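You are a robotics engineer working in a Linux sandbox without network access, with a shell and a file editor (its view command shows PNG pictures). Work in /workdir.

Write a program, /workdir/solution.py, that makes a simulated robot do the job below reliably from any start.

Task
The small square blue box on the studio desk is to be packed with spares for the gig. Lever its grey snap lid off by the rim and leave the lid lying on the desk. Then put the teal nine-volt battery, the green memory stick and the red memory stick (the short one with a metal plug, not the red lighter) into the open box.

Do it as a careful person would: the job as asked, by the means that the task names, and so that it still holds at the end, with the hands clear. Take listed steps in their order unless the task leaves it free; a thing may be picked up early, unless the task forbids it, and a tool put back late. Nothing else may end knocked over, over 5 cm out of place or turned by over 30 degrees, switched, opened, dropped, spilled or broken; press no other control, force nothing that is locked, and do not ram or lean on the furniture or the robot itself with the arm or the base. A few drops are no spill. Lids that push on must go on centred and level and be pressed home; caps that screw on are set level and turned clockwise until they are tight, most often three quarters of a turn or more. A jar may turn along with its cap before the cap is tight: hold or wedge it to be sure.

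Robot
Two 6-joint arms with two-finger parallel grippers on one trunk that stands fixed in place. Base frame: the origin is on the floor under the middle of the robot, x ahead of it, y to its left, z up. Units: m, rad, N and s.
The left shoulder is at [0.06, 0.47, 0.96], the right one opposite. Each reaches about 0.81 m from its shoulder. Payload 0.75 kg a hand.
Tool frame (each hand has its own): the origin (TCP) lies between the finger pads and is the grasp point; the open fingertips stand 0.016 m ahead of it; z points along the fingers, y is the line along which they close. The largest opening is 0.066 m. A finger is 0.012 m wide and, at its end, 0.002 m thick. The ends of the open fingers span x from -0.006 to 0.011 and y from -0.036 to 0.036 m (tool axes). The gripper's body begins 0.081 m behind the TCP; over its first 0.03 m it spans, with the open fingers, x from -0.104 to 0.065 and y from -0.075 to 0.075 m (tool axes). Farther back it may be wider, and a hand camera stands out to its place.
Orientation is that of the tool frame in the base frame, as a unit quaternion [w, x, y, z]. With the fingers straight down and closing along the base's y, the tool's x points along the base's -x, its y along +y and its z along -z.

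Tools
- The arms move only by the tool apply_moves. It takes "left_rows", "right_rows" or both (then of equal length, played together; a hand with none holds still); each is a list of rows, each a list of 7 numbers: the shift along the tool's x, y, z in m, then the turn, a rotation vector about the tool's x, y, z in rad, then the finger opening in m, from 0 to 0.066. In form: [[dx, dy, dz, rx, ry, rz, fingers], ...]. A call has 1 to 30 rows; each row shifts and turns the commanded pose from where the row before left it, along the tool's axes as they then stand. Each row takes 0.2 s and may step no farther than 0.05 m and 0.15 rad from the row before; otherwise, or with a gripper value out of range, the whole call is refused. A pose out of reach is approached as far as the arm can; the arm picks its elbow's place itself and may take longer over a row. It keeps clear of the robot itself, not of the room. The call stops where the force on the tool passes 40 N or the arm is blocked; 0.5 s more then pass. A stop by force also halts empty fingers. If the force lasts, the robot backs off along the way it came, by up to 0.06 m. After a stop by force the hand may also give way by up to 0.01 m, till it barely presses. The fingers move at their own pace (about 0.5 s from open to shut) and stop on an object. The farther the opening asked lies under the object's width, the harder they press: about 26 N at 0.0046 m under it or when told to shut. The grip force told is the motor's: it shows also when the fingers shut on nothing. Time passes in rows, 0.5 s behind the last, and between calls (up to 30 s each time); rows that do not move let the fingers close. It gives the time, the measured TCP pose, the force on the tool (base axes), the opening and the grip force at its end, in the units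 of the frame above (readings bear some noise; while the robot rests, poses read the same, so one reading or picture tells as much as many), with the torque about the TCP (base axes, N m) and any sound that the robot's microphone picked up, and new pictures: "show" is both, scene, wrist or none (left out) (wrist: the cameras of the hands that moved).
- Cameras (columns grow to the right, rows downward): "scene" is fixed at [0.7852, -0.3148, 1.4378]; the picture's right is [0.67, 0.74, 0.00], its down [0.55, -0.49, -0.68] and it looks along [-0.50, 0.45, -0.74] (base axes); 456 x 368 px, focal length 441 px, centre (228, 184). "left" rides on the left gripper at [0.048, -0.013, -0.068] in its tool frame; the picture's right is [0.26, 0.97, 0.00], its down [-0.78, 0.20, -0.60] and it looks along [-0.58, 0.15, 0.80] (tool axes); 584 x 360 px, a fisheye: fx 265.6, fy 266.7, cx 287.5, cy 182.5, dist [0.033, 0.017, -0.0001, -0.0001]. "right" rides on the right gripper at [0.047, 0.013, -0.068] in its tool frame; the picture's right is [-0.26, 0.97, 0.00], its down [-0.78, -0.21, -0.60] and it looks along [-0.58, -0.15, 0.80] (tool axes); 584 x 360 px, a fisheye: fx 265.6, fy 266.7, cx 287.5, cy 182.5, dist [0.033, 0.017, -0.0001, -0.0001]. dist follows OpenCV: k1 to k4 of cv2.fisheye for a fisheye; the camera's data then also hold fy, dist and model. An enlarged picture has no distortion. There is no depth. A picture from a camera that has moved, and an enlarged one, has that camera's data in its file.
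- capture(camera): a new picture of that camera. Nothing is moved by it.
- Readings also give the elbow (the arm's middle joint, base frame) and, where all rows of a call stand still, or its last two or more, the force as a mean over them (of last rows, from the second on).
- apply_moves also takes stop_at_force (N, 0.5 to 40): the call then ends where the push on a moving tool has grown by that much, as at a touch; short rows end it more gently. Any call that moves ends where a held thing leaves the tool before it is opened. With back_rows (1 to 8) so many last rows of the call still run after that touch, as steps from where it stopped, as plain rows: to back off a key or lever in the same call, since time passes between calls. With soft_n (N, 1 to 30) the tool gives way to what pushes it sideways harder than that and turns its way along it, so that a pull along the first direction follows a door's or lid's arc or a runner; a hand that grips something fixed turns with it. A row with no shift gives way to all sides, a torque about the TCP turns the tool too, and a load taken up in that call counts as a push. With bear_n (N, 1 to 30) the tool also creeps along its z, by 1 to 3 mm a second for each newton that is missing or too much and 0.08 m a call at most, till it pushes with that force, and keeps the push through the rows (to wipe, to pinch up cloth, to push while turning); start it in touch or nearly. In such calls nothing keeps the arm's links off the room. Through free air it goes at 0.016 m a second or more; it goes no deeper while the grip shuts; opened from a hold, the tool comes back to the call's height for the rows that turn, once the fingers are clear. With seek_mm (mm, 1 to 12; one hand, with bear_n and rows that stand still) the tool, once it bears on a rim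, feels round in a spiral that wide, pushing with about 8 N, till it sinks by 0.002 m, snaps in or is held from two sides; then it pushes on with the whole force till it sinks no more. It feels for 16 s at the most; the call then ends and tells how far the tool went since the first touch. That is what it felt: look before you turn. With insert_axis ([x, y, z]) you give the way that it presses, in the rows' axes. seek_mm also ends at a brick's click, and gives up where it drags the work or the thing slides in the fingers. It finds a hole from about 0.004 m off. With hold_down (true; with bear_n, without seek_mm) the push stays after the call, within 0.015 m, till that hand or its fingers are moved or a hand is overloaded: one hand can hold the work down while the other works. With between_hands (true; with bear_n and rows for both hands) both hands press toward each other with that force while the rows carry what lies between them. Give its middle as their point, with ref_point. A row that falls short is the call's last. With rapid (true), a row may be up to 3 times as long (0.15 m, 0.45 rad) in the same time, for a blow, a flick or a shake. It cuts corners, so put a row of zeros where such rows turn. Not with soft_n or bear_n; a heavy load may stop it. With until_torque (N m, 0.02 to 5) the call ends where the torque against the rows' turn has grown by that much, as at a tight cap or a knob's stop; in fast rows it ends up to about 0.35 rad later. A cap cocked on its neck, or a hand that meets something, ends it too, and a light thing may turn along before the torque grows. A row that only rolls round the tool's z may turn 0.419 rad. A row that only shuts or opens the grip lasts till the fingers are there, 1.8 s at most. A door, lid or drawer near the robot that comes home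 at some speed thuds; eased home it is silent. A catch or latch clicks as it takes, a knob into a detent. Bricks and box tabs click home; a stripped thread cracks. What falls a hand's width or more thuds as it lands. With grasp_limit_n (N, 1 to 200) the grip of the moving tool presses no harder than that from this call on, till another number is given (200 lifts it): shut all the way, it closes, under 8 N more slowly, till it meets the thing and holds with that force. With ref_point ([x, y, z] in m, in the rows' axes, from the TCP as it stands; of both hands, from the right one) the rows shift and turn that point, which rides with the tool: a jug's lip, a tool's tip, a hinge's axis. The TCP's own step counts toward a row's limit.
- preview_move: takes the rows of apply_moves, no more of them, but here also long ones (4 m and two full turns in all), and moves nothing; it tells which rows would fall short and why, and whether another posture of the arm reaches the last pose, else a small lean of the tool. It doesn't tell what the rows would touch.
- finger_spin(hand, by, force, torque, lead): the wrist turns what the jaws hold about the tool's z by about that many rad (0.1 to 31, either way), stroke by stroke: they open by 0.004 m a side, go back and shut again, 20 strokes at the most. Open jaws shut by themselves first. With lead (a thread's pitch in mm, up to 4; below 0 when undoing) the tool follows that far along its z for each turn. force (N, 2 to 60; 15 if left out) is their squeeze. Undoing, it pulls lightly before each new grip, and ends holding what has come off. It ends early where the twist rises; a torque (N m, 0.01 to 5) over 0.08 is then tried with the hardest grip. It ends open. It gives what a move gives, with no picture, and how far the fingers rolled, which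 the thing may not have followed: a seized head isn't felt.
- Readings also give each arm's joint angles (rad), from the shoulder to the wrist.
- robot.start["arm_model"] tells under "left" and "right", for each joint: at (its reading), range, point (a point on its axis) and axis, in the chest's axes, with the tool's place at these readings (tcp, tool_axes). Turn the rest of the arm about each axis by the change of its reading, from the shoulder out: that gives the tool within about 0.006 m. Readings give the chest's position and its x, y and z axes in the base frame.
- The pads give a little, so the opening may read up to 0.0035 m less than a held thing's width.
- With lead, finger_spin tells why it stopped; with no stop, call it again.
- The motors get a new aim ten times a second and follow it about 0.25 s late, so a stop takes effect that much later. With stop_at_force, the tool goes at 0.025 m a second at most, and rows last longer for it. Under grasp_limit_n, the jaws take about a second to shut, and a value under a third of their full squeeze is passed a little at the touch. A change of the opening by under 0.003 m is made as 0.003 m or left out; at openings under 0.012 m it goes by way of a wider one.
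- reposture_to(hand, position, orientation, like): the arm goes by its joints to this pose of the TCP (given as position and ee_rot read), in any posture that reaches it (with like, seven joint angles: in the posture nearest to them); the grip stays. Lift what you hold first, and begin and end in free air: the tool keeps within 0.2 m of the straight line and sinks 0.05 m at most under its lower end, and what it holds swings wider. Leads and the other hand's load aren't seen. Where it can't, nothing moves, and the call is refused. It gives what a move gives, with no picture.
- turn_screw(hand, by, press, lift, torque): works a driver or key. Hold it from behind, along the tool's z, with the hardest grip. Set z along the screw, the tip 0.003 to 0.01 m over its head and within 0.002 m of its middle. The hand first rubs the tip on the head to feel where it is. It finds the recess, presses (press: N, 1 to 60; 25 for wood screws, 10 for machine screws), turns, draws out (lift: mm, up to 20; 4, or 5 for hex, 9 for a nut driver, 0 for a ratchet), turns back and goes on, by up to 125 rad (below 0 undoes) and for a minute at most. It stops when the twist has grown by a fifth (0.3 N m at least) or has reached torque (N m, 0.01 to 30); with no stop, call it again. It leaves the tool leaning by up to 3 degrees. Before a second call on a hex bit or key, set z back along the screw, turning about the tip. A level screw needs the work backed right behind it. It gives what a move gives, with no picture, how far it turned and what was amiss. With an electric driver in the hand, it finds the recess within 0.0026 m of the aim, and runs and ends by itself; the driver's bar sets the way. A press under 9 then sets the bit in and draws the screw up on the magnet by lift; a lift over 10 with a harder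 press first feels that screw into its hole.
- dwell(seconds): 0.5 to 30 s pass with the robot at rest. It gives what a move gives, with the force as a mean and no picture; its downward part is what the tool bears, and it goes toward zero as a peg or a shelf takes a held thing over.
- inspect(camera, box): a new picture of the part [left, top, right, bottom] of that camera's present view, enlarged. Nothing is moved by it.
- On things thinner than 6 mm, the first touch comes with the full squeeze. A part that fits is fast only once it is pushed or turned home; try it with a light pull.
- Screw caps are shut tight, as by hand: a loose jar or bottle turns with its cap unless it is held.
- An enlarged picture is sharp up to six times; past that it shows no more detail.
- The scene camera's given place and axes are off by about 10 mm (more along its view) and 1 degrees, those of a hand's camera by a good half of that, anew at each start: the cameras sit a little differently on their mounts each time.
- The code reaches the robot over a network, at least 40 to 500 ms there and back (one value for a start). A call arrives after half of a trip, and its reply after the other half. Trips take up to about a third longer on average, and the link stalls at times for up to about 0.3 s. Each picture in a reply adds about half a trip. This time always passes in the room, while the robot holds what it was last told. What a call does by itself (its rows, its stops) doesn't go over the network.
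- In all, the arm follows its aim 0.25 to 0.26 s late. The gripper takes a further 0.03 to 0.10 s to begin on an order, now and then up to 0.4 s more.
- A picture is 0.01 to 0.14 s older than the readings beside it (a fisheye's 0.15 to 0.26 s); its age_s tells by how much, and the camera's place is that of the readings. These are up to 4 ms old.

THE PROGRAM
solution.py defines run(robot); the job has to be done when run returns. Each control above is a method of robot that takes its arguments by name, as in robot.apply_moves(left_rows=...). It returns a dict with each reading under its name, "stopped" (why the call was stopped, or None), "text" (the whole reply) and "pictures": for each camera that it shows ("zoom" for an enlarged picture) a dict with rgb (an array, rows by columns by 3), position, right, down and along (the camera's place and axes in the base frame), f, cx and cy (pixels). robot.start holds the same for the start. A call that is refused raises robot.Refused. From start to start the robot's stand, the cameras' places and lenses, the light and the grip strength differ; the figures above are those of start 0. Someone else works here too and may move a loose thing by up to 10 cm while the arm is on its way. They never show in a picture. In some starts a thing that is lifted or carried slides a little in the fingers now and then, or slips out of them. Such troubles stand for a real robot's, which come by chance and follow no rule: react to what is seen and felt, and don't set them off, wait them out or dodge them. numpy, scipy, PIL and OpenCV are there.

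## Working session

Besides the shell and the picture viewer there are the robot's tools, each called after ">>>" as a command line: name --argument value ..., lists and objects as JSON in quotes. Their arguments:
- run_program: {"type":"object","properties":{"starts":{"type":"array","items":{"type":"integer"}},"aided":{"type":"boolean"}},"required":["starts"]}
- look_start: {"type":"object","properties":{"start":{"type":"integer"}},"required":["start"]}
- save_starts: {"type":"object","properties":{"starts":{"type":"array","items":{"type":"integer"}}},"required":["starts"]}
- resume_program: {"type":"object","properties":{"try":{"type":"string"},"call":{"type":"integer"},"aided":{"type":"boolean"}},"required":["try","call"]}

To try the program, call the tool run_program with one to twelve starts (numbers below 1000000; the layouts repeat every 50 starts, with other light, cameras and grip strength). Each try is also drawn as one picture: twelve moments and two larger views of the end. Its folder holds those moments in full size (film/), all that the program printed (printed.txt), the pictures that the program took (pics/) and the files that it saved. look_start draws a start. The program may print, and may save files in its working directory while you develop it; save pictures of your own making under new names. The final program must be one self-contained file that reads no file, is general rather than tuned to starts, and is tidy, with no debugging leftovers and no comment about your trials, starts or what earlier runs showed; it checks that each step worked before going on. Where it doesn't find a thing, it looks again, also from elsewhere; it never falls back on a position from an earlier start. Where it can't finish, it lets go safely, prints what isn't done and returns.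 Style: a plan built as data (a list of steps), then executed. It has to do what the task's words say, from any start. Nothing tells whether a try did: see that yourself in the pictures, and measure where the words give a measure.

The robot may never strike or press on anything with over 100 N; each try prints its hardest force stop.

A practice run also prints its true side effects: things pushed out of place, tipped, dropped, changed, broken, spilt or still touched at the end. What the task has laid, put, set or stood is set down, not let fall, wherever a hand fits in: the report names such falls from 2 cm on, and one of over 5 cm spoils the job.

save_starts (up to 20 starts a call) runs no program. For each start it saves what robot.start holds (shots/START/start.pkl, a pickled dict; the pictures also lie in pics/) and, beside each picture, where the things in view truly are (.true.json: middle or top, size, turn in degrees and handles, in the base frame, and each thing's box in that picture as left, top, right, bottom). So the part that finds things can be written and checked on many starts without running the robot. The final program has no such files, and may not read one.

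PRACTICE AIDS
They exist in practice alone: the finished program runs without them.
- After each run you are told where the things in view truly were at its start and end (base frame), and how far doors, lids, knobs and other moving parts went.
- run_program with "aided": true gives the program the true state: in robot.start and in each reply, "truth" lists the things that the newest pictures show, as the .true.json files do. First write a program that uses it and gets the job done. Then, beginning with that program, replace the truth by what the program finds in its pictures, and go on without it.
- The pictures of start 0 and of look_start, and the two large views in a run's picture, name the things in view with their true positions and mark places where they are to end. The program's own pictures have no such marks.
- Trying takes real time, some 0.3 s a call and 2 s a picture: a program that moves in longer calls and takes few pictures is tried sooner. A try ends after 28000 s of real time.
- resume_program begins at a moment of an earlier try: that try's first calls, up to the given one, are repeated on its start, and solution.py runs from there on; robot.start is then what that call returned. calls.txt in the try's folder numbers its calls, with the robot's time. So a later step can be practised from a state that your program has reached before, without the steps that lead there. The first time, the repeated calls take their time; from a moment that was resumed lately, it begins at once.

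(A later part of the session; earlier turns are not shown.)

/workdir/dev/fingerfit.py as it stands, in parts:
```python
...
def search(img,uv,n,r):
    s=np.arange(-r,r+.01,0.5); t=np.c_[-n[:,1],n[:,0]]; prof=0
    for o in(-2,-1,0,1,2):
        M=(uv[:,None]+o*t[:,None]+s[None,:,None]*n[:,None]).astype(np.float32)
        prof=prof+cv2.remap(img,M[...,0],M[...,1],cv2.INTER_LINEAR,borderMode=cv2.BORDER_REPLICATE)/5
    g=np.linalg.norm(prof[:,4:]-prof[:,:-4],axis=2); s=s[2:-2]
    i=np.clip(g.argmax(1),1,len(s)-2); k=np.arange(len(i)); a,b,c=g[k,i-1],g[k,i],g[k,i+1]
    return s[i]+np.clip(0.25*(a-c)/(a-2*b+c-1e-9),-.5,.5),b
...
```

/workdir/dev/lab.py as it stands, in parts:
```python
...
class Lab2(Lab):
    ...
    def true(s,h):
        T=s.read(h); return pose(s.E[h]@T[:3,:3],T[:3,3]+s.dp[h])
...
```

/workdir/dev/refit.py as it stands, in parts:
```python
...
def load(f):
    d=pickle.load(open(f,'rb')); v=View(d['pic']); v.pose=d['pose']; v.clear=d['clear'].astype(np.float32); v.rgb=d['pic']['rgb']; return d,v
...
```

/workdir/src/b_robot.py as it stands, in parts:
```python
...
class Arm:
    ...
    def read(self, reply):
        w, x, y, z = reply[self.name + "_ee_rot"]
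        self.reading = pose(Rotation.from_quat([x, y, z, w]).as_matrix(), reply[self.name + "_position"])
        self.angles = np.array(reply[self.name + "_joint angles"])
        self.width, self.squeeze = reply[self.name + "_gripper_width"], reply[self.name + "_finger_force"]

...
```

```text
truly, parts that move: laptop lid turns from 0 (shut) to 103 (open) degrees: -0 at the start, -0 to -0 on the way, -0 at the end; kick fader slides from 0 (shut) to 80 (open) mm: -0 at the start, -0 to -0 on the way, -0 at the end; snare fader slides from 0 (shut) to 80 (open) mm: -0 at the start, -0 to -0 on the way, -0 at the end; hats fader slides from 0 (shut) to 80 (open) mm: -0 at the start, -0 to -0 on the way, -0 at the end; first a key turns from 0 (shut) to 4 (open) degrees: -0 at the start, -0 to -0 on the way, -0 at the end; red keyboard octave down button slides from 0 (shut) to 2 (open) mm: -0 at the start, -0 to -0 on the way, -0 at the end; bass fader slides from 0 (shut) to 80 (open) mm: -0 at the start, -0 to -0 on the way, -0 at the end; first b key turns from 0 (shut) to 4 (open) degrees: -0 at the start, -0 to -0 on the way, -0 at the end
Done.

start 307: the program ran to its end; ended at 267 s after 160 calls; force stops 0; side effects: none; picture: runs/081_start307/film.png
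truly, at the start (base frame, m): ear plug box middle [0.49, 0.13, 0.771], turned -90.0 degrees; nine volt battery middle [0.53, -0.09, 0.792], turned -90.0 degrees; memory stick middle [0.476, -0.03, 0.787], turned -90.0 degrees; memory stick middle [0.566, -0.02, 0.787], turned -90.0 degrees; ear plug box lid middle [0.49, 0.13, 0.803], turned -90.0 degrees; laptop lid middle [0.526, -0.141, 0.78], turned to -0.0 degrees (shut 0.0, open 103.0); laptop middle [0.533, -0.141, 0.761], turned -86.0 degrees; video adapter middle [0.62, 0.165, 0.755], turned 76.0 degrees; white adapter lead middle [0.565, 0.077, 0.759]; usb plug middle [0.566, 0.07, 0.754], turned 80.0 degrees; loose usb cable middle [0.66, 0.181, 0.755]; usb plug middle [0.677, 0.315, 0.754], turned -62.0 degrees; jack plug middle [0.622, 0.056, 0.754], turned 13.0 degrees; kick fader middle [0.464, -0.448, 0.815], slid to -0.0 (shut 0.0, open 0.08); loose audio cable middle [0.752, 0.158, 0.763]; usb plug middle [0.674, 0.031, 0.754], turned 38.0 degrees
truly, at the end (base frame, m): ear plug box middle [0.487, 0.134, 0.771], turned -94.0 degrees; nine volt battery middle [0.489, 0.135, 0.762], turned -93.0 degrees; memory stick middle [0.491, 0.134, 0.783], turned -144.0 degrees; memory stick middle [0.491, 0.133, 0.775], turned -144.0 degrees; ear plug box lid middle [0.488, 0.263, 0.761], turned -104.0 degrees; laptop lid middle [0.526, -0.141, 0.78], turned to -0.0 degrees (shut 0.0, open 103.0); bass fader middle [0.464, -0.552, 0.815], slid to -0.0 (shut 0.0, open 0.08); laptop middle [0.533, -0.141, 0.761], turned -86.0 degrees; keys fader middle [0.464, -0.586, 0.815], slid to -0.0 (shut 0.0, open 0.08); guitar fader middle [0.464, -0.621, 0.815], slid to -0.0 (shut 0.0, open 0.08); white adapter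 lead middle [0.565, 0.077, 0.759]; video adapter middle [0.62, 0.165, 0.755], turned 76.0 degrees; usb plug middle [0.566, 0.07, 0.754], turned 80.0 degrees; red keyboard cutoff knob middle [0.607, -0.56, 0.886], turned to 108.0 degrees (shut 0.0, open 270.0); vocal fader middle [0.464, -0.655, 0.815], slid to -0.0 (shut 0.0, open 0.08); loose usb cable middle [0.66, 0.181, 0.755]
truly, parts that move: laptop lid turns from 0 (shut) to 103 (open) degrees: -0 at the start, -0 to -0 on the way, -0 at the end; kick fader slides from 0 (shut) to 80 (open) mm: -0 at the start, -0 to -0 on the way, -0 at the end; first f key turns from 0 (shut) to 4 (open) degrees: -0 at the start, -0 to -0 on the way, -0 at the end; snare fader slides from 0 (shut) to 80 (open) mm: -0 at the start, -0 to -0 on the way, -0 at the end; first g key turns from 0 (shut) to 4 (open) degrees: -0 at the start, -0 to -0 on the way, -0 at the end; hats fader slides from 0 (shut) to 80 (open) mm: -0 at the start, -0 to -0 on the way, -0 at the end; first a key turns from 0 (shut) to 4 (open) degrees: -0 at the start, -0 to -0 on the way, -0 at the end; bass fader slides from 0 (shut) to 80 (open) mm: -0 at the start, -0 to -0 on the way, -0 at the end
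Done.

start 308: the program ran to its end; ended at 303 s after 162 calls; force stops 0; side effects: pick tub was pushed out of place; picture: runs/081_start308/film.png
truly, at the start (base frame, m): ear plug box middle [0.39, 0.08, 0.771], turned -90.0 degrees; nine volt battery middle [0.43, -0.14, 0.792], turned -90.0 degrees; memory stick middle [0.376, -0.08, 0.787], turned -90.0 degrees; memory stick middle [0.466, -0.07, 0.787], turned -90.0 degrees; ear plug box lid middle [0.39, 0.08, 0.803], turned -90.0 degrees; laptop lid middle [0.426, -0.191, 0.78], turned to -0.0 degrees (shut 0.0, open 103.0); video adapter middle [0.52, 0.115, 0.755], turned 76.0 degrees; white adapter lead middle [0.465, 0.027, 0.759]; laptop middle [0.433, -0.191, 0.761], turned -86.0 degrees; usb plug middle [0.466, 0.02, 0.754], turned 80.0 degrees; loose usb cable middle [0.559, 0.132, 0.755]; usb plug middle [0.577, 0.266, 0.754], turned -62.0 degrees; jack plug middle [0.522, 0.006, 0.754], turned 13.0 degrees; loose audio cable middle [0.652, 0.109, 0.763]; usb plug middle [0.574, -0.019, 0.754], turned 38.0 degrees; loose usb cable middle [0.653, 0.081, 0.758]
truly, at the end (base frame, m): ear plug box middle [0.406, 0.142, 0.771], turned -75.0 degrees; nine volt battery middle [0.405, 0.144, 0.762], turned -163.0 degrees; memory stick middle [0.404, 0.143, 0.783], turned 66.0 degrees; memory stick middle [0.407, 0.143, 0.775], turned -114.0 degrees; ear plug box lid middle [0.325, 0.179, 0.761], turned 79.0 degrees; kick fader middle [0.364, -0.498, 0.815], slid to -0.0 (shut 0.0, open 0.08); laptop lid middle [0.426, -0.191, 0.78], turned to -0.0 degrees (shut 0.0, open 103.0); first f key middle [0.414, -0.524, 0.856], turned to -0.0 degrees (shut 0.0, open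 4.0); laptop middle [0.433, -0.191, 0.761], turned -86.0 degrees; first f sharp key middle [0.434, -0.536, 0.865], turned to -0.0 degrees (shut 0.0, open 6.0); snare fader middle [0.364, -0.533, 0.815], slid to -0.0 (shut 0.0, open 0.08); first g key middle [0.41, -0.548, 0.855], turned to -0.0 degrees (shut 0.0, open 4.0); first g sharp key middle [0.434, -0.559, 0.865], turned to -0.0 degrees (shut 0.0, open 6.0); first a key middle [0.41, -0.57, 0.855], turned to -0.0 degrees (shut 0.0, open 4.0); hats fader middle [0.364, -0.567, 0.815], slid to -0.0 (shut 0.0, open 0.08); first a sharp key middle [0.434, -0.581, 0.865], turned to -0.0 degrees (shut 0.0, open 6.0)
truly, parts that move: laptop lid turns from 0 (shut) to 103 (open) degrees: -0 at the start, -0 to -0 on the way, -0 at the end; kick fader slides from 0 (shut) to 80 (open) mm: -0 at the start, -0 to -0 on the way, -0 at the end; first f key turns from 0 (shut) to 4 (open) degrees: -0 at the start, -0 to -0 on the way, -0 at the end; first f sharp key turns from 0 (shut) to 6 (open) degrees: -0 at the start, -0 to -0 on the way, -0 at the end; snare fader slides from 0 (shut) to 80 (open) mm: -0 at the start, -0 to -0 on the way, -0 at the end; first g key turns from 0 (shut) to 4 (open) degrees: -0 at the start, -0 to -0 on the way, -0 at the end; first g sharp key turns from 0 (shut) to 6 (open) degrees: -0 at the start, -0 to -0 on the way, -0 at the end; first a key turns from 0 (shut) to 4 (open) degrees: -0 at the start, -0 to -0 on the way, -0 at the end
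lever the lid off: the lid slipped out of the fingers
put the battery into the box: the battery has moved
Done.

start 309: the program ran to its end; ended at 435 s after 225 calls; force stops 0; side effects: none; picture: runs/081_start309/film.png
truly, at the start (base frame, m): ear plug box middle [0.44, 0.13, 0.771], turned -90.0 degrees; nine volt battery middle [0.48, -0.09, 0.792], turned -90.0 degrees; memory stick middle [0.426, -0.03, 0.787], turned -90.0 degrees; memory stick middle [0.516, -0.02, 0.787], turned -90.0 degrees; ear plug box lid middle [0.44, 0.13, 0.803], turned -90.0 degrees; laptop lid middle [0.476, -0.141, 0.78], turned to -0.0 degrees (shut 0.0, open 103.0); laptop middle [0.483, -0.141, 0.761], turned -86.0 degrees; white adapter lead middle [0.515, 0.077, 0.759]; usb plug middle [0.516, 0.07, 0.754], turned 80.0 degrees; video adapter middle [0.57, 0.165, 0.755], turned 76.0 degrees; loose usb cable middle [0.609, 0.182, 0.755]; usb plug middle [0.627, 0.316, 0.754], turned -62.0 degrees; jack plug middle [0.572, 0.056, 0.754], turned 13.0 degrees
truly, at the end (base frame, m): ear plug box middle [0.446, 0.131, 0.771], turned -87.0 degrees; nine volt battery middle [0.446, 0.131, 0.767], turned -143.0 degrees; memory stick middle [0.449, 0.13, 0.792], turned -127.0 degrees; memory stick middle [0.452, 0.128, 0.784], turned -127.0 degrees; kick fader middle [0.414, -0.448, 0.815], slid to -0.0 (shut 0.0, open 0.08); ear plug box lid middle [0.447, 0.274, 0.761], turned -94.0 degrees; snare fader middle [0.414, -0.483, 0.815], slid to -0.0 (shut 0.0, open 0.08); hats fader middle [0.414, -0.517, 0.815], slid to -0.0 (shut 0.0, open 0.08); red keyboard octave down button middle [0.575, -0.421, 0.88], slid to -0.0 (shut 0.0, open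 0.002); laptop lid middle [0.476, -0.141, 0.78], turned to -0.0 degrees (shut 0.0, open 103.0); first b key middle [0.465, -0.544, 0.856], turned to -0.0 degrees (shut 0.0, open 4.0); bass fader middle [0.414, -0.552, 0.815], slid to -0.0 (shut 0.0, open 0.08); second c key middle [0.465, -0.564, 0.856], turned to -0.0 degrees (shut 0.0, open 4.0); laptop middle [0.483, -0.141, 0.761], turned -86.0 degrees; keys fader middle [0.414, -0.586, 0.815], slid to -0.0 (shut 0.0, open 0.08); second d key middle [0.461, -0.588, 0.855], turned to -0.0 degrees (shut 0.0, open 4.0)
truly, parts that move: laptop lid turns from 0 (shut) to 103 (open) degrees: -0 at the start, -0 to -0 on the way, -0 at the end; kick fader slides from 0 (shut) to 80 (open) mm: -0 at the start, -0 to -0 on the way, -0 at the end; first f key turns from 0 (shut) to 4 (open) degrees: -0 at the start, -0 to -0 on the way, -0 at the end; snare fader slides from 0 (shut) to 80 (open) mm: -0 at the start, -0 to -0 on the way, -0 at the end; first g key turns from 0 (shut) to 4 (open) degrees: -0 at the start, -0 to -0 on the way, -0 at the end; hats fader slides from 0 (shut) to 80 (open) mm: -0 at the start, -0 to -0 on the way, -0 at the end; first a key turns from 0 (shut) to 4 (open) degrees: -0 at the start, -0 to -0 on the way, -0 at the end; first b key turns from 0 (shut) to 4 (open) degrees: -0 at the start, -0 to -0 on the way, -0 at the end
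put the battery into the box: the battery is not where it was
put the battery into the box: stopped in row 7 (left hand): the held thing left the tool; the commanded pose is now the measured one
put the battery into the box: stopped in row 5 (left hand): the held thing left the tool; the commanded pose is now the measured one
Done.

start 310: the program ran to its end; ended at 181 s after 101 calls; force stops 0; side effects: none; picture: runs/081_start310/film.png
truly, at the start (base frame, m): ear plug box middle [0.44, 0.03, 0.771], turned -90.0 degrees; nine volt battery middle [0.48, -0.19, 0.792], turned -90.0 degrees; memory stick middle [0.426, -0.13, 0.787], turned -90.0 degrees; memory stick middle [0.516, -0.12, 0.787], turned -90.0 degrees; ear plug box lid middle [0.44, 0.03, 0.803], turned -90.0 degrees; laptop lid middle [0.476, -0.241, 0.78], turned to -0.0 degrees (shut 0.0, open 103.0); laptop middle [0.483, -0.241, 0.761], turned -86.0 degrees; white adapter lead middle [0.515, -0.023, 0.759]; usb plug middle [0.516, -0.03, 0.754], turned 80.0 degrees; video adapter middle [0.57, 0.065, 0.755], turned 76.0 degrees; jack plug middle [0.572, -0.044, 0.754], turned 13.0 degrees; loose usb cable middle [0.61, 0.081, 0.755]; usb plug middle [0.627, 0.215, 0.754], turned -62.0 degrees; usb plug middle [0.624, -0.069, 0.754], turned 38.0 degrees
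truly, at the end (base frame, m): ear plug box middle [0.438, 0.025, 0.771], turned -91.0 degrees; nine volt battery middle [0.441, 0.024, 0.762], turned -10.0 degrees; memory stick middle [0.44, 0.028, 0.783], turned -41.0 degrees; memory stick middle [0.437, 0.026, 0.775], turned -41.0 degrees; laptop lid middle [0.476, -0.241, 0.78], turned to -0.0 degrees (shut 0.0, open 103.0); laptop middle [0.483, -0.241, 0.761], turned -86.0 degrees; ear plug box lid middle [0.446, 0.147, 0.761], turned -91.0 degrees; kick fader middle [0.414, -0.548, 0.815], slid to -0.0 (shut 0.0, open 0.08); first f key middle [0.464, -0.574, 0.856], turned to -0.0 degrees (shut 0.0, open 4.0); snare fader middle [0.414, -0.583, 0.815], slid to -0.0 (shut 0.0, open 0.08); first f sharp key middle [0.484, -0.586, 0.865], turned to -0.0 degrees (shut 0.0, open 6.0); first g key middle [0.46, -0.598, 0.855], turned to -0.0 degrees (shut 0.0, open 4.0); first g sharp key middle [0.484, -0.609, 0.865], turned to -0.0 degrees (shut 0.0, open 6.0); hats fader middle [0.414, -0.617, 0.815], slid to -0.0 (shut 0.0, open 0.08); first a key middle [0.46, -0.62, 0.855], turned to -0.0 degrees (shut 0.0, open 4.0); first a sharp key middle [0.484, -0.631, 0.865], turned to -0.0 degrees (shut 0.0, open 6.0)
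truly, parts that move: laptop lid turns from 0 (shut) to 103 (open) degrees: -0 at the start, -0 to -0 on the way, -0 at the end; kick fader slides from 0 (shut) to 80 (open) mm: -0 at the start, -0 to -0 on the way, -0 at the end; first f key turns from 0 (shut) to 4 (open) degrees: -0 at the start, -0 to -0 on the way, -0 at the end; snare fader slides from 0 (shut) to 80 (open) mm: -0 at the start, -0 to -0 on the way, -0 at the end; first f sharp key turns from 0 (shut) to 6 (open) degrees: -0 at the start, -0 to -0 on the way, -0 at the end; first g key turns from 0 (shut) to 4 (open) degrees: -0 at the start, -0 to -0 on the way, -0 at the end; hats fader slides from 0 (shut) to 80 (open) mm: -0 at the start, -0 to -0 on the way, -0 at the end; first g sharp key turns from 0 (shut) to 6 (open) degrees: -0 at the start, -0 to -0 on the way, -0 at the end
Done.

start 311: the program ran to its end; ended at 327 s after 166 calls; force stops 1, the hardest at 40 N; side effects: none; picture: runs/081_start311/film.png
truly, at the start (base frame, m): ear plug box middle [0.44, 0.08, 0.771], turned -90.0 degrees; nine volt battery middle [0.48, -0.14, 0.792], turned -90.0 degrees; memory stick middle [0.426, -0.08, 0.787], turned -90.0 degrees; memory stick middle [0.516, -0.07, 0.787], turned -90.0 degrees; laptop lid middle [0.476, -0.191, 0.78], turned to -0.0 degrees (shut 0.0, open 103.0); laptop middle [0.483, -0.191, 0.761], turned -86.0 degrees; ear plug box lid middle [0.44, 0.08, 0.803], turned -90.0 degrees; white adapter lead middle [0.515, 0.027, 0.759]; usb plug middle [0.516, 0.02, 0.754], turned 80.0 degrees; jack plug middle [0.572, 0.006, 0.754], turned 13.0 degrees; kick fader middle [0.414, -0.498, 0.815], slid to -0.0 (shut 0.0, open 0.08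); usb plug middle [0.624, -0.019, 0.754], turned 38.0 degrees; red keyboard octave down button middle [0.575, -0.471, 0.88], slid to -0.0 (shut 0.0, open 0.002); first f key middle [0.464, -0.524, 0.856], turned to -0.0 degrees (shut 0.0, open 4.0)
truly, at the end (base frame, m): ear plug box middle [0.446, 0.077, 0.771], turned -90.0 degrees; nine volt battery middle [0.448, 0.07, 0.762], turned -20.0 degrees; memory stick middle [0.446, 0.078, 0.783], turned -129.0 degrees; memory stick middle [0.443, 0.078, 0.775], turned -127.0 degrees; ear plug box lid middle [0.454, 0.197, 0.761], turned -94.0 degrees; kick fader middle [0.414, -0.498, 0.815], slid to -0.0 (shut 0.0, open 0.08); laptop lid middle [0.476, -0.191, 0.78], turned to -0.0 degrees (shut 0.0, open 103.0); first f key middle [0.464, -0.524, 0.856], turned to -0.0 degrees (shut 0.0, open 4.0); laptop middle [0.483, -0.191, 0.761], turned -86.0 degrees; snare fader middle [0.414, -0.533, 0.815], slid to -0.0 (shut 0.0, open 0.08); first g key middle [0.46, -0.548, 0.855], turned to -0.0 degrees (shut 0.0, open 4.0); hats fader middle [0.414, -0.567, 0.815], slid to -0.0 (shut 0.0, open 0.08); first a key middle [0.46, -0.57, 0.855], turned to -0.0 degrees (shut 0.0, open 4.0); first b key middle [0.465, -0.594, 0.856], turned to -0.0 degrees (shut 0.0, open 4.0); bass fader middle [0.414, -0.602, 0.815], slid to -0.0 (shut 0.0, open 0.08); red keyboard hold button middle [0.576, -0.531, 0.88], slid to -0.0 (shut 0.0, open 0.002)
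truly, parts that move: laptop lid turns from 0 (shut) to 103 (open) degrees: -0 at the start, -0 to -0 on the way, -0 at the end; kick fader slides from 0 (shut) to 80 (open) mm: -0 at the start, -0 to -0 on the way, -0 at the end; red keyboard octave down button slides from 0 (shut) to 2 (open) mm: -0 at the start, -0 to -0 on the way, -0 at the end; first f key turns from 0 (shut) to 4 (open) degrees: -0 at the start, -0 to -0 on the way, -0 at the end; snare fader slides from 0 (shut) to 80 (open) mm: -0 at the start, -0 to -0 on the way, -0 at the end; first g key turns from 0 (shut) to 4 (open) degrees: -0 at the start, -0 to -0 on the way, -0 at the end; first f sharp key turns from 0 (shut) to 6 (open) degrees: -0 at the start, -0 to -0 on the way, -0 at the end; hats fader slides from 0 (shut) to 80 (open) mm: -0 at the start, -0 to -0 on the way, -0 at the end
put the battery into the box: the battery has moved
put the green memory stick into the box: the green memory stick has moved
put the green memory stick into the box: stopped in row 1 (left hand): the force on the tool passed its limit at 40 N (the readings are from after the stop); the commanded pose is now the measured one
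put the green memory stick into the box: the box is not where it was
Done.
```

View /workdir/runs/081_start308/film.png

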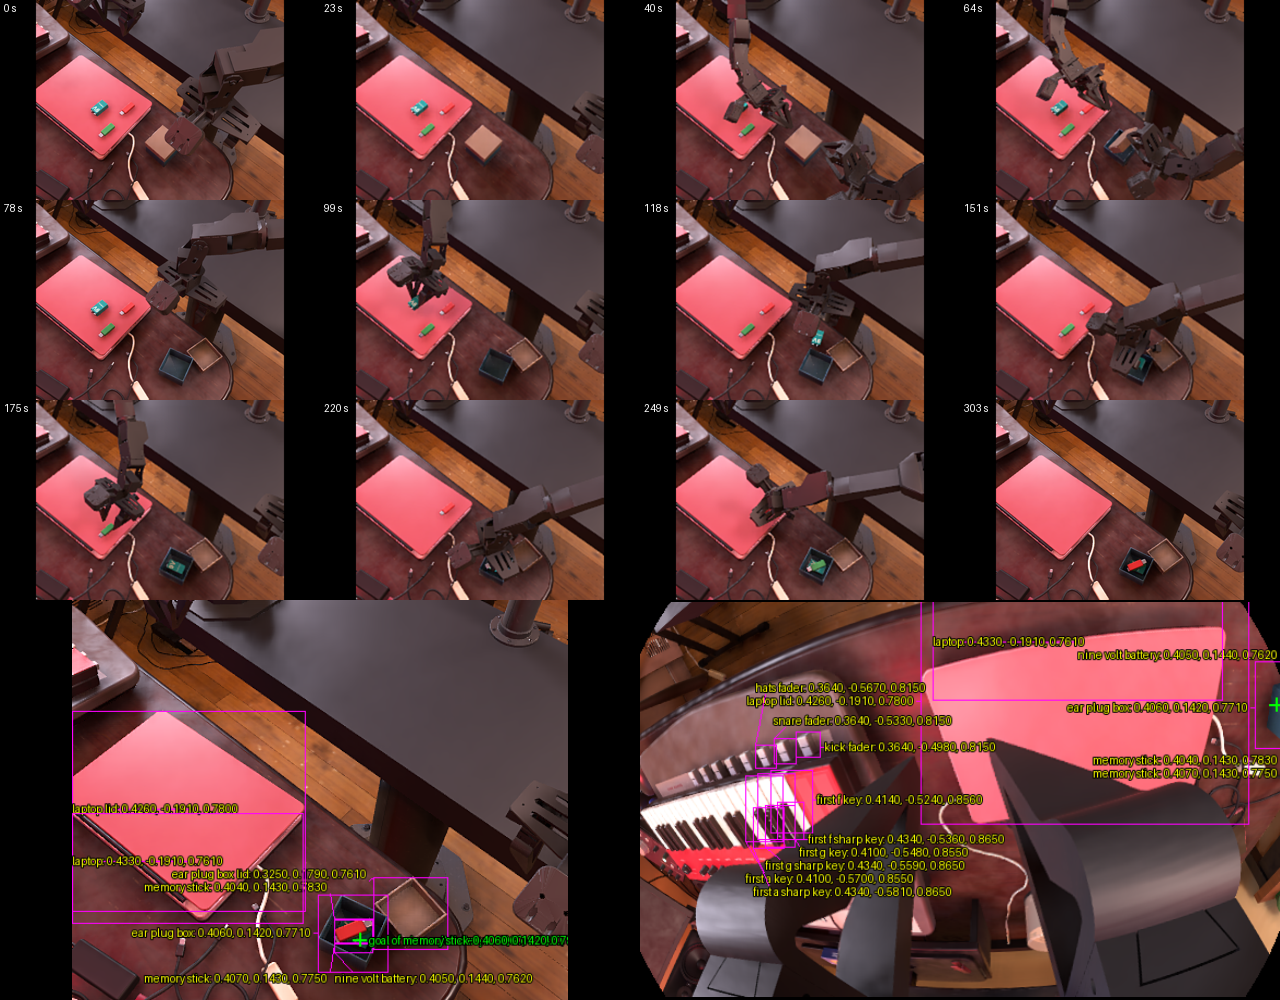

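```bash
cd /workdir; ls runs/081_start308; ls runs/081_start308/pics | grep png | tr '\n' ' '; sed -n 20,75p runs/081_start308/calls.txt | cut -c1-150
```

```text
calls.txt
film
film.png
pics
printed.txt
solution.py
000_left.png 000_right.png 000_scene.png 001_left.png 001_right.png 002_left.png 002_right.png 003_left.png 003_right.png 007_scene.png 008_right.png 011_left.png 014_right.png 017_left.png 018_left.png 019_scene.png 020_left.png 020_right.png 021_left.png 021_right.png 023_left.png 023_right.png 024_left.png 024_right.png 050_left.png 052_scene.png 053_left.png 054_left.png 055_scene.png 057_right.png 059_right.png 060_right.png 061_right.png 064_right.png 068_right.png 079_left.png 081_left.png 082_left.png 085_left.png 086_left.png 087_left.png 088_left.png 092_left.png 095_left.png 097_left.png 106_left.png 109_left.png 110_scene.png 112_right.png 113_right.png 114_right.png 116_right.png 118_right.png 121_right.png 132_left.png 133_left.png 134_left.png 135_left.png 138_left.png 141_left.png 142_left.png 151_left.png 154_left.png 155_scene.png 156_left.png 157_left.png 158_left.png 159_left.png 161_left.png 165_left.png 173_left.png 174_left.png 175_left.png 176_left.png 178_left.png 182_left.png 183_left.png 192_left.png 20 45.8 s apply_moves
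21 46.9 s apply_moves
22 48.0 s apply_moves
23 49.1 s apply_moves
24 50.3 s apply_moves
25 51.5 s apply_moves
26 52.6 s apply_moves
27 53.8 s apply_moves
28 54.9 s apply_moves
29 56.0 s apply_moves
30 57.6 s apply_moves
31 59.0 s apply_moves
32 60.5 s apply_moves
33 62.1 s apply_moves
34 64.5 s apply_moves
35 66.6 s apply_moves
36 67.9 s apply_moves
37 69.5 s apply_moves
38 70.8 s apply_moves
39 73.5 s apply_moves
40 76.3 s apply_moves
41 77.9 s capture
42 79.7 s apply_moves
43 81.7 s apply_moves
44 82.2 s capture
45 85.9 s apply_moves
46 88.2 s apply_moves
47 90.4 s apply_moves
48 92.2 s apply_moves
49 93.8 s apply_moves
50 95.1 s apply_moves
51 95.3 s capture
52 97.1 s apply_moves
53 98.8 s apply_moves
54 101.8 s apply_moves
55 104.0 s apply_moves
56 105.5 s apply_moves
57 106.8 s apply_moves
58 107.9 s apply_moves
59 109.5 s apply_moves
60 111.4 s apply_moves
61 112.7 s apply_moves
62 115.8 s apply_moves
63 118.1 s apply_moves
64 120.3 s apply_moves
65 122.2 s apply_moves
66 125.2 s apply_moves
67 126.5 s apply_moves
68 128.7 s apply_moves
69 130.6 s apply_moves
70 132.2 s apply_moves
71 133.8 s apply_moves
72 135.1 s apply_moves
73 135.4 s capture
74 137.2 s apply_moves
75 139.1 s apply_moves
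```

```bash
cd /workdir && grep -l "pick tub" -r shots start0 runs/*/pics --include=*.json 2>/dev/null | head -n 5; python3 - <<'E'
import json,glob
seen={}
for f in glob.glob('/workdir/shots/*/pics/*.true.json')+glob.glob('/workdir/pics/**/*.true.json',recursive=True)+glob.glob('/workdir/runs/080_start235/pics/*.true.json')+glob.glob('/workdir/runs/080_start231/pics/*.true.json'):
    d=json.load(open(f)); d=d if isinstance(d,list) else d.get('things',d.get('truth',[]))
    for t in d:
        if 'tub' in t['name'] or 'pick' in t['name']: seen.setdefault((t['name'],tuple(t.get('centre',t.get('middle')))),(f,t))
for k,v in list(seen.items())[:12]: print(k,v[0][-45:],v[1].get('size'))
E
ls runs/081_start308/film; cat dev/from_pop.py
```

```text
00_0s.png
01_23s.png
02_40s.png
03_64s.png
04_78s.png
05_99s.png
06_118s.png
07_151s.png
08_175s.png
09_220s.png
10_249s.png
11_303s.png

# ======== resume from a pop
import glob as _gl, re as _re
def _from_pop(job):
    d='/workdir/runs/'+_RUN; L=open(d+'/trace.txt').read().splitlines()
    mounts=[np.array(list(map(float,_re.search(r'mount \[(.*)\]',l).group(1).split())))/1e3 for l in L if ' mount ' in l]
    line=[l for l in L if l.startswith(f'[{_CALL}]') and ' lag ' in l][-1]
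    lags=[np.array(list(map(float,m.split(','))))/1e3 for m in _re.findall(r'lag (\S+)',line)]
    n=max(int(l[1:l.index(']')]) for l in L if '== spring_snap' in l and int(l[1:l.index(']')])<_CALL)
    P=[_pk.load(open(f,'rb')) for f in sorted(_gl.glob(f'{d}/v{n:03d}_*SHUT_BOX.pkl'))]
    boxes=[]
    for arm,m,lag in zip(job.arms,mounts,lags):
        p=max((p for p in P if np.linalg.norm(np.array(p['pic']['position'])-(arm.reading@arm.mount)[:3,3])<0.04),key=lambda p:p['got'][1])
        now=arm.reading; arm.reading=View(p['pic']).pose@inverse(arm.mount); arm.mount=shifted(arm.mount,m)
        place=arm.level_by(arm.reading@arm.mount@inverse(p['pose'])@p['got'][0]); arm.reading=now
        boxes.append(Sighting(SHUT_BOX,upright(place),1,1,1)); arm.command=shifted(now,-lag); arm.opening=arm.width
    wedge,pusher=levers(job.left,job.right,boxes[0]); pusher.box=boxes[1]
    job.known[BOX]=boxes[0]; job.sprung=True; job.desk=boxes[0].pose[2,3]
    _p('tips',wedge.tip*1e3,pusher.tip*1e3)
    bite=job.slide_lid(wedge,pusher); job.lever_up(wedge)
    job.lay_lid(wedge,bite,(np.linalg.norm(DESK_PATCH,axis=-1)>0.05)*1.0)
PLAN=[Step('pop',_from_pop,(),1,False)]
```

```bash
cd /workdir && sed -n 1,20p runs/081_start308/calls.txt | tr '\n' ';'; cat > solution.py <<'E'
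import numpy as np
def run(robot):
    s=robot.start
    for a in ('left','right'): print(a,s[a+'_position'],s[a+'_gripper_width'],s[a+'_finger_force'])
    for c in ('scene','left','right'):
        r=robot.capture(camera=c)
        print(c,[(t['name'],t['centre'],t['yaw'],t['tilt']) for t in r.get('truth',[]) if 'tub' in t['name'] or 'ear' in t['name']])
E
```

```text
1 1.5 s apply_moves;2 3.3 s apply_moves;3 5.0 s apply_moves;4 7.7 s apply_moves;5 9.6 s apply_moves;6 9.8 s capture;7 13.3 s apply_moves;8 16.7 s apply_moves;9 19.1 s apply_moves;10 22.6 s apply_moves;11 24.7 s apply_moves;12 29.5 s apply_moves;13 31.6 s apply_moves;14 33.3 s apply_moves;15 33.9 s capture;16 37.0 s apply_moves;17 39.6 s apply_moves;18 42.0 s apply_moves;19 44.0 s apply_moves;20 45.8 s apply_moves;
```

>>> resume_program --try "081_start308" --call 35 --aided true

```text
start 308: the program ran to its end; ended at 68 s after 3 calls; force stops 0; side effects: pick tub was pushed out of place; pick tub lid is still touched; picture: runs/082_start308/film.png
truly, at the start (base frame, m): ear plug box middle [0.39, 0.08, 0.771], turned -90.0 degrees; nine volt battery middle [0.43, -0.14, 0.792], turned -90.0 degrees; memory stick middle [0.376, -0.08, 0.787], turned -90.0 degrees; memory stick middle [0.466, -0.07, 0.787], turned -90.0 degrees; ear plug box lid middle [0.39, 0.08, 0.803], turned -90.0 degrees; laptop lid middle [0.426, -0.191, 0.78], turned to -0.0 degrees (shut 0.0, open 103.0); video adapter middle [0.52, 0.115, 0.755], turned 76.0 degrees; white adapter lead middle [0.465, 0.027, 0.759]; laptop middle [0.433, -0.191, 0.761], turned -86.0 degrees; usb plug middle [0.466, 0.02, 0.754], turned 80.0 degrees; loose usb cable middle [0.559, 0.132, 0.755]; usb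 plug middle [0.577, 0.266, 0.754], turned -62.0 degrees; jack plug middle [0.522, 0.006, 0.754], turned 13.0 degrees; loose audio cable middle [0.652, 0.109, 0.763]; usb plug middle [0.574, -0.019, 0.754], turned 38.0 degrees; loose usb cable middle [0.653, 0.081, 0.758]
truly, at the end (base frame, m): ear plug box middle [0.406, 0.142, 0.771], turned -73.0 degrees; nine volt battery middle [0.43, -0.14, 0.792], turned -90.0 degrees; memory stick middle [0.376, -0.08, 0.787], turned -90.0 degrees; memory stick middle [0.466, -0.07, 0.787], turned -90.0 degrees; ear plug box lid middle [0.392, 0.228, 0.83], turned 91.0 degrees; white adapter lead middle [0.465, 0.027, 0.759]; usb plug middle [0.466, 0.02, 0.754], turned 80.0 degrees; video adapter middle [0.52, 0.115, 0.755], turned 76.0 degrees; jack plug middle [0.522, 0.006, 0.754], turned 13.0 degrees; loose usb cable middle [0.559, 0.132, 0.755]; laptop lid middle [0.426, -0.191, 0.78], turned to -0.0 degrees (shut 0.0, open 103.0); usb plug middle [0.574, -0.019, 0.754], turned 38.0 degrees; laptop middle [0.433, -0.191, 0.761], turned -86.0 degrees; loose audio cable middle [0.652, 0.109, 0.763]; lighter middle [0.649, 0.032, 0.757], turned -164.0 degrees; loose usb cable middle [0.653, 0.081, 0.758]
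truly, parts that move: laptop lid turns from 0 (shut) to 103 (open) degrees: -0 at the start, -0 to -0 on the way, -0 at the end; kick fader slides from 0 (shut) to 80 (open) mm: -0 at the start, -0 to -0 on the way, -0 at the end; first f key turns from 0 (shut) to 4 (open) degrees: -0 at the start, -0 to -0 on the way, -0 at the end; first f sharp key turns from 0 (shut) to 6 (open) degrees: -0 at the start, -0 to -0 on the way, -0 at the end; snare fader slides from 0 (shut) to 80 (open) mm: -0 at the start, -0 to -0 on the way, -0 at the end; first g key turns from 0 (shut) to 4 (open) degrees: -0 at the start, -0 to -0 on the way, -0 at the end; first g sharp key turns from 0 (shut) to 6 (open) degrees: -0 at the start, -0 to -0 on the way, -0 at the end; first a key turns from 0 (shut) to 4 (open) degrees: -0 at the start, -0 to -0 on the way, -0 at the end
left [0.3865, 0.2206, 0.8588] 0.0021 23.5
right [0.4079, -0.0034, 0.9283] 0.0182 0.1
scene [('ear plug box', [0.406, 0.142, 0.771], -73.0, 0), ('ear plug box lid', [0.392, 0.228, 0.829], 91.0, 122)]
left [('ear plug box', [0.406, 0.142, 0.771], -73.0, 0), ('ear plug box lid', [0.392, 0.228, 0.829], 91.0, 122)]
right [('ear plug box', [0.406, 0.142, 0.771], -73.0, 0), ('ear plug box lid', [0.392, 0.228, 0.83], 91.0, 122)]
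```

>>> resume_program --try "081_start308" --call 34 --aided true

```text
start 308: the program ran to its end; ended at 66 s after 3 calls; force stops 0; side effects: pick tub lid is still touched; picture: runs/083_start308/film.png
truly, at the start (base frame, m): ear plug box middle [0.39, 0.08, 0.771], turned -90.0 degrees; nine volt battery middle [0.43, -0.14, 0.792], turned -90.0 degrees; memory stick middle [0.376, -0.08, 0.787], turned -90.0 degrees; memory stick middle [0.466, -0.07, 0.787], turned -90.0 degrees; ear plug box lid middle [0.39, 0.08, 0.803], turned -90.0 degrees; laptop lid middle [0.426, -0.191, 0.78], turned to -0.0 degrees (shut 0.0, open 103.0); video adapter middle [0.52, 0.115, 0.755], turned 76.0 degrees; white adapter lead middle [0.465, 0.027, 0.759]; laptop middle [0.433, -0.191, 0.761], turned -86.0 degrees; usb plug middle [0.466, 0.02, 0.754], turned 80.0 degrees; loose usb cable middle [0.559, 0.132, 0.755]; usb plug middle [0.577, 0.266, 0.754], turned -62.0 degrees; jack plug middle [0.522, 0.006, 0.754], turned 13.0 degrees; loose audio cable middle [0.652, 0.109, 0.763]; usb plug middle [0.574, -0.019, 0.754], turned 38.0 degrees; loose usb cable middle [0.653, 0.081, 0.758]
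truly, at the end (base frame, m): ear plug box middle [0.392, 0.076, 0.771], turned -85.0 degrees; nine volt battery middle [0.43, -0.14, 0.792], turned -90.0 degrees; memory stick middle [0.376, -0.08, 0.787], turned -90.0 degrees; memory stick middle [0.466, -0.07, 0.787], turned -90.0 degrees; ear plug box lid middle [0.392, 0.084, 0.83], turned -93.0 degrees; white adapter lead middle [0.465, 0.027, 0.759]; usb plug middle [0.466, 0.02, 0.754], turned 80.0 degrees; video adapter middle [0.52, 0.115, 0.755], turned 76.0 degrees; jack plug middle [0.522, 0.006, 0.754], turned 13.0 degrees; loose usb cable middle [0.559, 0.132, 0.755]; laptop lid middle [0.426, -0.191, 0.78], turned to -0.0 degrees (shut 0.0, open 103.0); usb plug middle [0.574, -0.019, 0.754], turned 38.0 degrees; laptop middle [0.433, -0.191, 0.761], turned -86.0 degrees; loose audio cable middle [0.652, 0.109, 0.763]; loose usb cable middle [0.653, 0.081, 0.758]; lighter middle [0.649, 0.032, 0.757], turned -164.0 degrees
truly, parts that move: laptop lid turns from 0 (shut) to 103 (open) degrees: -0 at the start, -0 to -0 on the way, -0 at the end; kick fader slides from 0 (shut) to 80 (open) mm: -0 at the start, -0 to -0 on the way, -0 at the end; first f key turns from 0 (shut) to 4 (open) degrees: -0 at the start, -0 to -0 on the way, -0 at the end; first f sharp key turns from 0 (shut) to 6 (open) degrees: -0 at the start, -0 to -0 on the way, -0 at the end; snare fader slides from 0 (shut) to 80 (open) mm: -0 at the start, -0 to -0 on the way, -0 at the end; first g key turns from 0 (shut) to 4 (open) degrees: -0 at the start, -0 to -0 on the way, -0 at the end; first g sharp key turns from 0 (shut) to 6 (open) degrees: -0 at the start, -0 to -0 on the way, -0 at the end; first a key turns from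 0 (shut) to 4 (open) degrees: -0 at the start, -0 to -0 on the way, -0 at the end
left [0.3858, 0.1072, 0.86] 0.019 23.5
right [0.4079, -0.0033, 0.9279] 0.0182 0.1
scene [('ear plug box', [0.392, 0.075, 0.771], -86.0, 0), ('ear plug box lid', [0.392, 0.084, 0.83], -93.0, 62)]
left [('ear plug box', [0.392, 0.076, 0.771], -85.0, 0), ('ear plug box lid', [0.392, 0.084, 0.83], -93.0, 62)]
right [('ear plug box', [0.392, 0.076, 0.771], -85.0, 0), ('ear plug box lid', [0.392, 0.084, 0.83], -93.0, 62)]
```

```bash
cd /workdir && python3 - <<'E'
import glob,re
for d in sorted(sum((glob.glob(f'/workdir/runs/{a}_*') for a in ('076','078','079','080')),[])):
    L=open(d+'/trace.txt').read().split('\n')
    i=[k for k,l in enumerate(L) if '== lever_up' in l]
    if not i: continue
    i=i[-1]; j=next(k for k in range(i,len(L)) if '== lay_lid' in L[k] or 'recover' in L[k])
    ws=[re.search(r'w(\S+) f(\d+)',l).groups() for l in L[i:j+8] if re.match(r'\[\d+\]\s+l \d',l)]
    ts=[re.search(r'lid \[(\d+), (\d+), (\d+)\] y(-?\d+) t(\d+)',l) for l in L[i:j+5]]
    bx=[m for m in (re.search(r'box \[(\d+), (\d+), (\d+)\]',l) for l in L[:j+1]) if m][-1]
    print(d[-8:],' '.join(w for w,f in ws[:5]),'|',' '.join(f"({int(m[2])-int(bx[2])},{m[3]},t{m[5]})" for m in ts[-30:] if m)[-52:])
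E
```

```text
_start50 33.8 15.5 15.5 14.8 14.8 | 11,815,t40) (12,848,t42) (123,854,t41) (126,789,t41)
_start57 34.0 15.5 14.8 14.8 14.8 | 15,846,t40) (14,851,t39) (126,849,t39) (126,788,t39)
_start62 34.0 19.0 16.1 16.1 16.1 | (-1,820,t31) (5,845,t40) (117,845,t40) (115,782,t39)
_start68 34.1 22.1 18.0 18.0 16.8 |  (5,812,t26) (8,847,t37) (119,846,t37) (125,785,t40)
_start80 34.1 21.2 17.5 17.5 17.5 | (-1,812,t27) (3,846,t40) (116,838,t40) (116,785,t40)
start101 34.0 14.5 14.5 14.5 14.5 | 17,816,t39) (17,850,t39) (124,848,t39) (126,789,t39)
start103 34.1 26.6 19.4 19.4 19.4 |  (6,811,t14) (5,850,t32) (116,852,t31) (118,782,t33)
start104 33.8 23.9 19.8 19.4 19.0 |  (4,813,t18) (4,848,t31) (121,847,t32) (122,780,t33)
start105 34.0 25.5 19.6 19.2 19.2 |  (7,812,t16) (7,846,t33) (119,848,t32) (119,779,t34)
start107 33.9 16.0 15.6 15.6 15.6 |  (7,816,t38) (8,845,t40) (121,844,t39) (121,787,t39)
start109 34.0 15.9 15.9 15.9 15.5 |  (6,816,t39) (7,846,t40) (120,845,t40) (121,788,t40)
start112 34.1 23.0 19.2 18.7 18.7 |  (5,815,t21) (7,844,t33) (120,845,t34) (119,780,t35)
start118 34.1 17.7 15.6 15.6 15.6 |  (0,821,t33) (4,850,t40) (117,848,t40) (118,783,t40)
start125 34.2 26.6 19.6 19.6 19.6 |  (3,811,t13) (5,845,t33) (114,847,t32) (115,783,t32)
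start130 33.9 18.3 15.9 15.9 15.9 |  (0,820,t32) (6,847,t40) (121,849,t40) (121,782,t41)
start213 34.1 18.6 16.1 16.1 16.1 |  (2,814,t32) (7,844,t40) (120,848,t40) (120,786,t40)
start214 33.9 25.5 21.0 21.0 21.0 |  (5,810,t13) (4,848,t28) (116,847,t28) (115,785,t28)
start215 33.9 24.9 19.5 19.5 19.5 |  (2,812,t16) (4,853,t31) (117,854,t31) (119,783,t32)
start216 33.9 22.5 19.2 18.9 18.6 |  (3,815,t22) (6,844,t34) (118,844,t33) (119,780,t36)
start217 33.9 24.1 19.2 19.2 19.2 | (-1,813,t18) (2,848,t33) (118,847,t32) (117,781,t33)
start219 34.2 14.8 14.8 14.8 14.8 | 14,816,t39) (14,852,t39) (123,852,t39) (124,787,t40)
start220 34.0 23.9 19.2 19.2 19.2 |  (6,813,t18) (6,851,t32) (121,854,t32) (119,782,t33)
start221 34.0 23.6 19.9 19.9 19.8 |  (5,811,t19) (6,846,t31) (116,845,t30) (118,782,t31)
start222 34.0 19.6 16.2 16.2 16.2 |  (0,819,t30) (6,849,t40) (121,847,t40) (120,781,t40)
start223 33.9 21.0 19.2 18.5 18.5 |  (8,812,t28) (8,850,t32) (122,849,t35) (122,784,t35)
start224 34.0 23.1 16.2 16.2 16.2 | (-1,815,t22) (8,847,t40) (120,847,t39) (119,782,t40)
start226 33.9 26.5 19.9 19.5 19.5 |  (3,810,t11) (6,848,t32) (115,850,t31) (115,785,t31)
start223 33.9 23.1 19.2 19.2 19.2 |  (1,812,t21) (4,848,t32) (120,848,t32) (119,782,t33)
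start227 34.1 23.9 19.2 19.2 19.2 |  (6,814,t19) (8,847,t33) (118,849,t32) (116,783,t32)
start228 34.1 24.6 19.6 19.6 19.6 |  (4,843,t31) (5,848,t31) (114,848,t31) (115,779,t33)
start229 34.0 24.1 19.4 19.0 19.0 | (-2,813,t17) (2,848,t32) (115,848,t32) (116,780,t34)
start231 34.0 24.8 20.5 0.0 0.0 | 3) (10,807,t6) (4,811,t15) (3,848,t30) (83,761,t180)
start232 34.1 22.8 18.0 18.0 18.0 | (8,810,t23) (11,847,t37) (121,847,t37) (122,785,t37)
start233 34.1 22.9 19.5 18.9 18.9 |  (3,815,t21) (5,848,t32) (118,848,t34) (120,780,t34)
start234 34.1 25.0 19.5 19.5 19.2 |  (0,812,t15) (3,849,t32) (118,847,t32) (115,781,t32)
start235 34.2 27.5 21.3 21.1 21.1 |  (6,809,t10) (4,850,t28) (115,850,t28) (114,783,t27)
start236 34.0 24.8 19.2 19.2 19.2 |  (1,812,t16) (4,851,t32) (116,850,t32) (118,781,t33)
start237 34.1 24.2 19.2 19.2 19.1 | (-1,813,t17) (3,847,t33) (115,848,t32) (114,782,t33)
start238 34.0 24.8 18.6 18.6 18.6 | (-1,813,t17) (5,847,t36) (116,847,t34) (115,782,t35)
```

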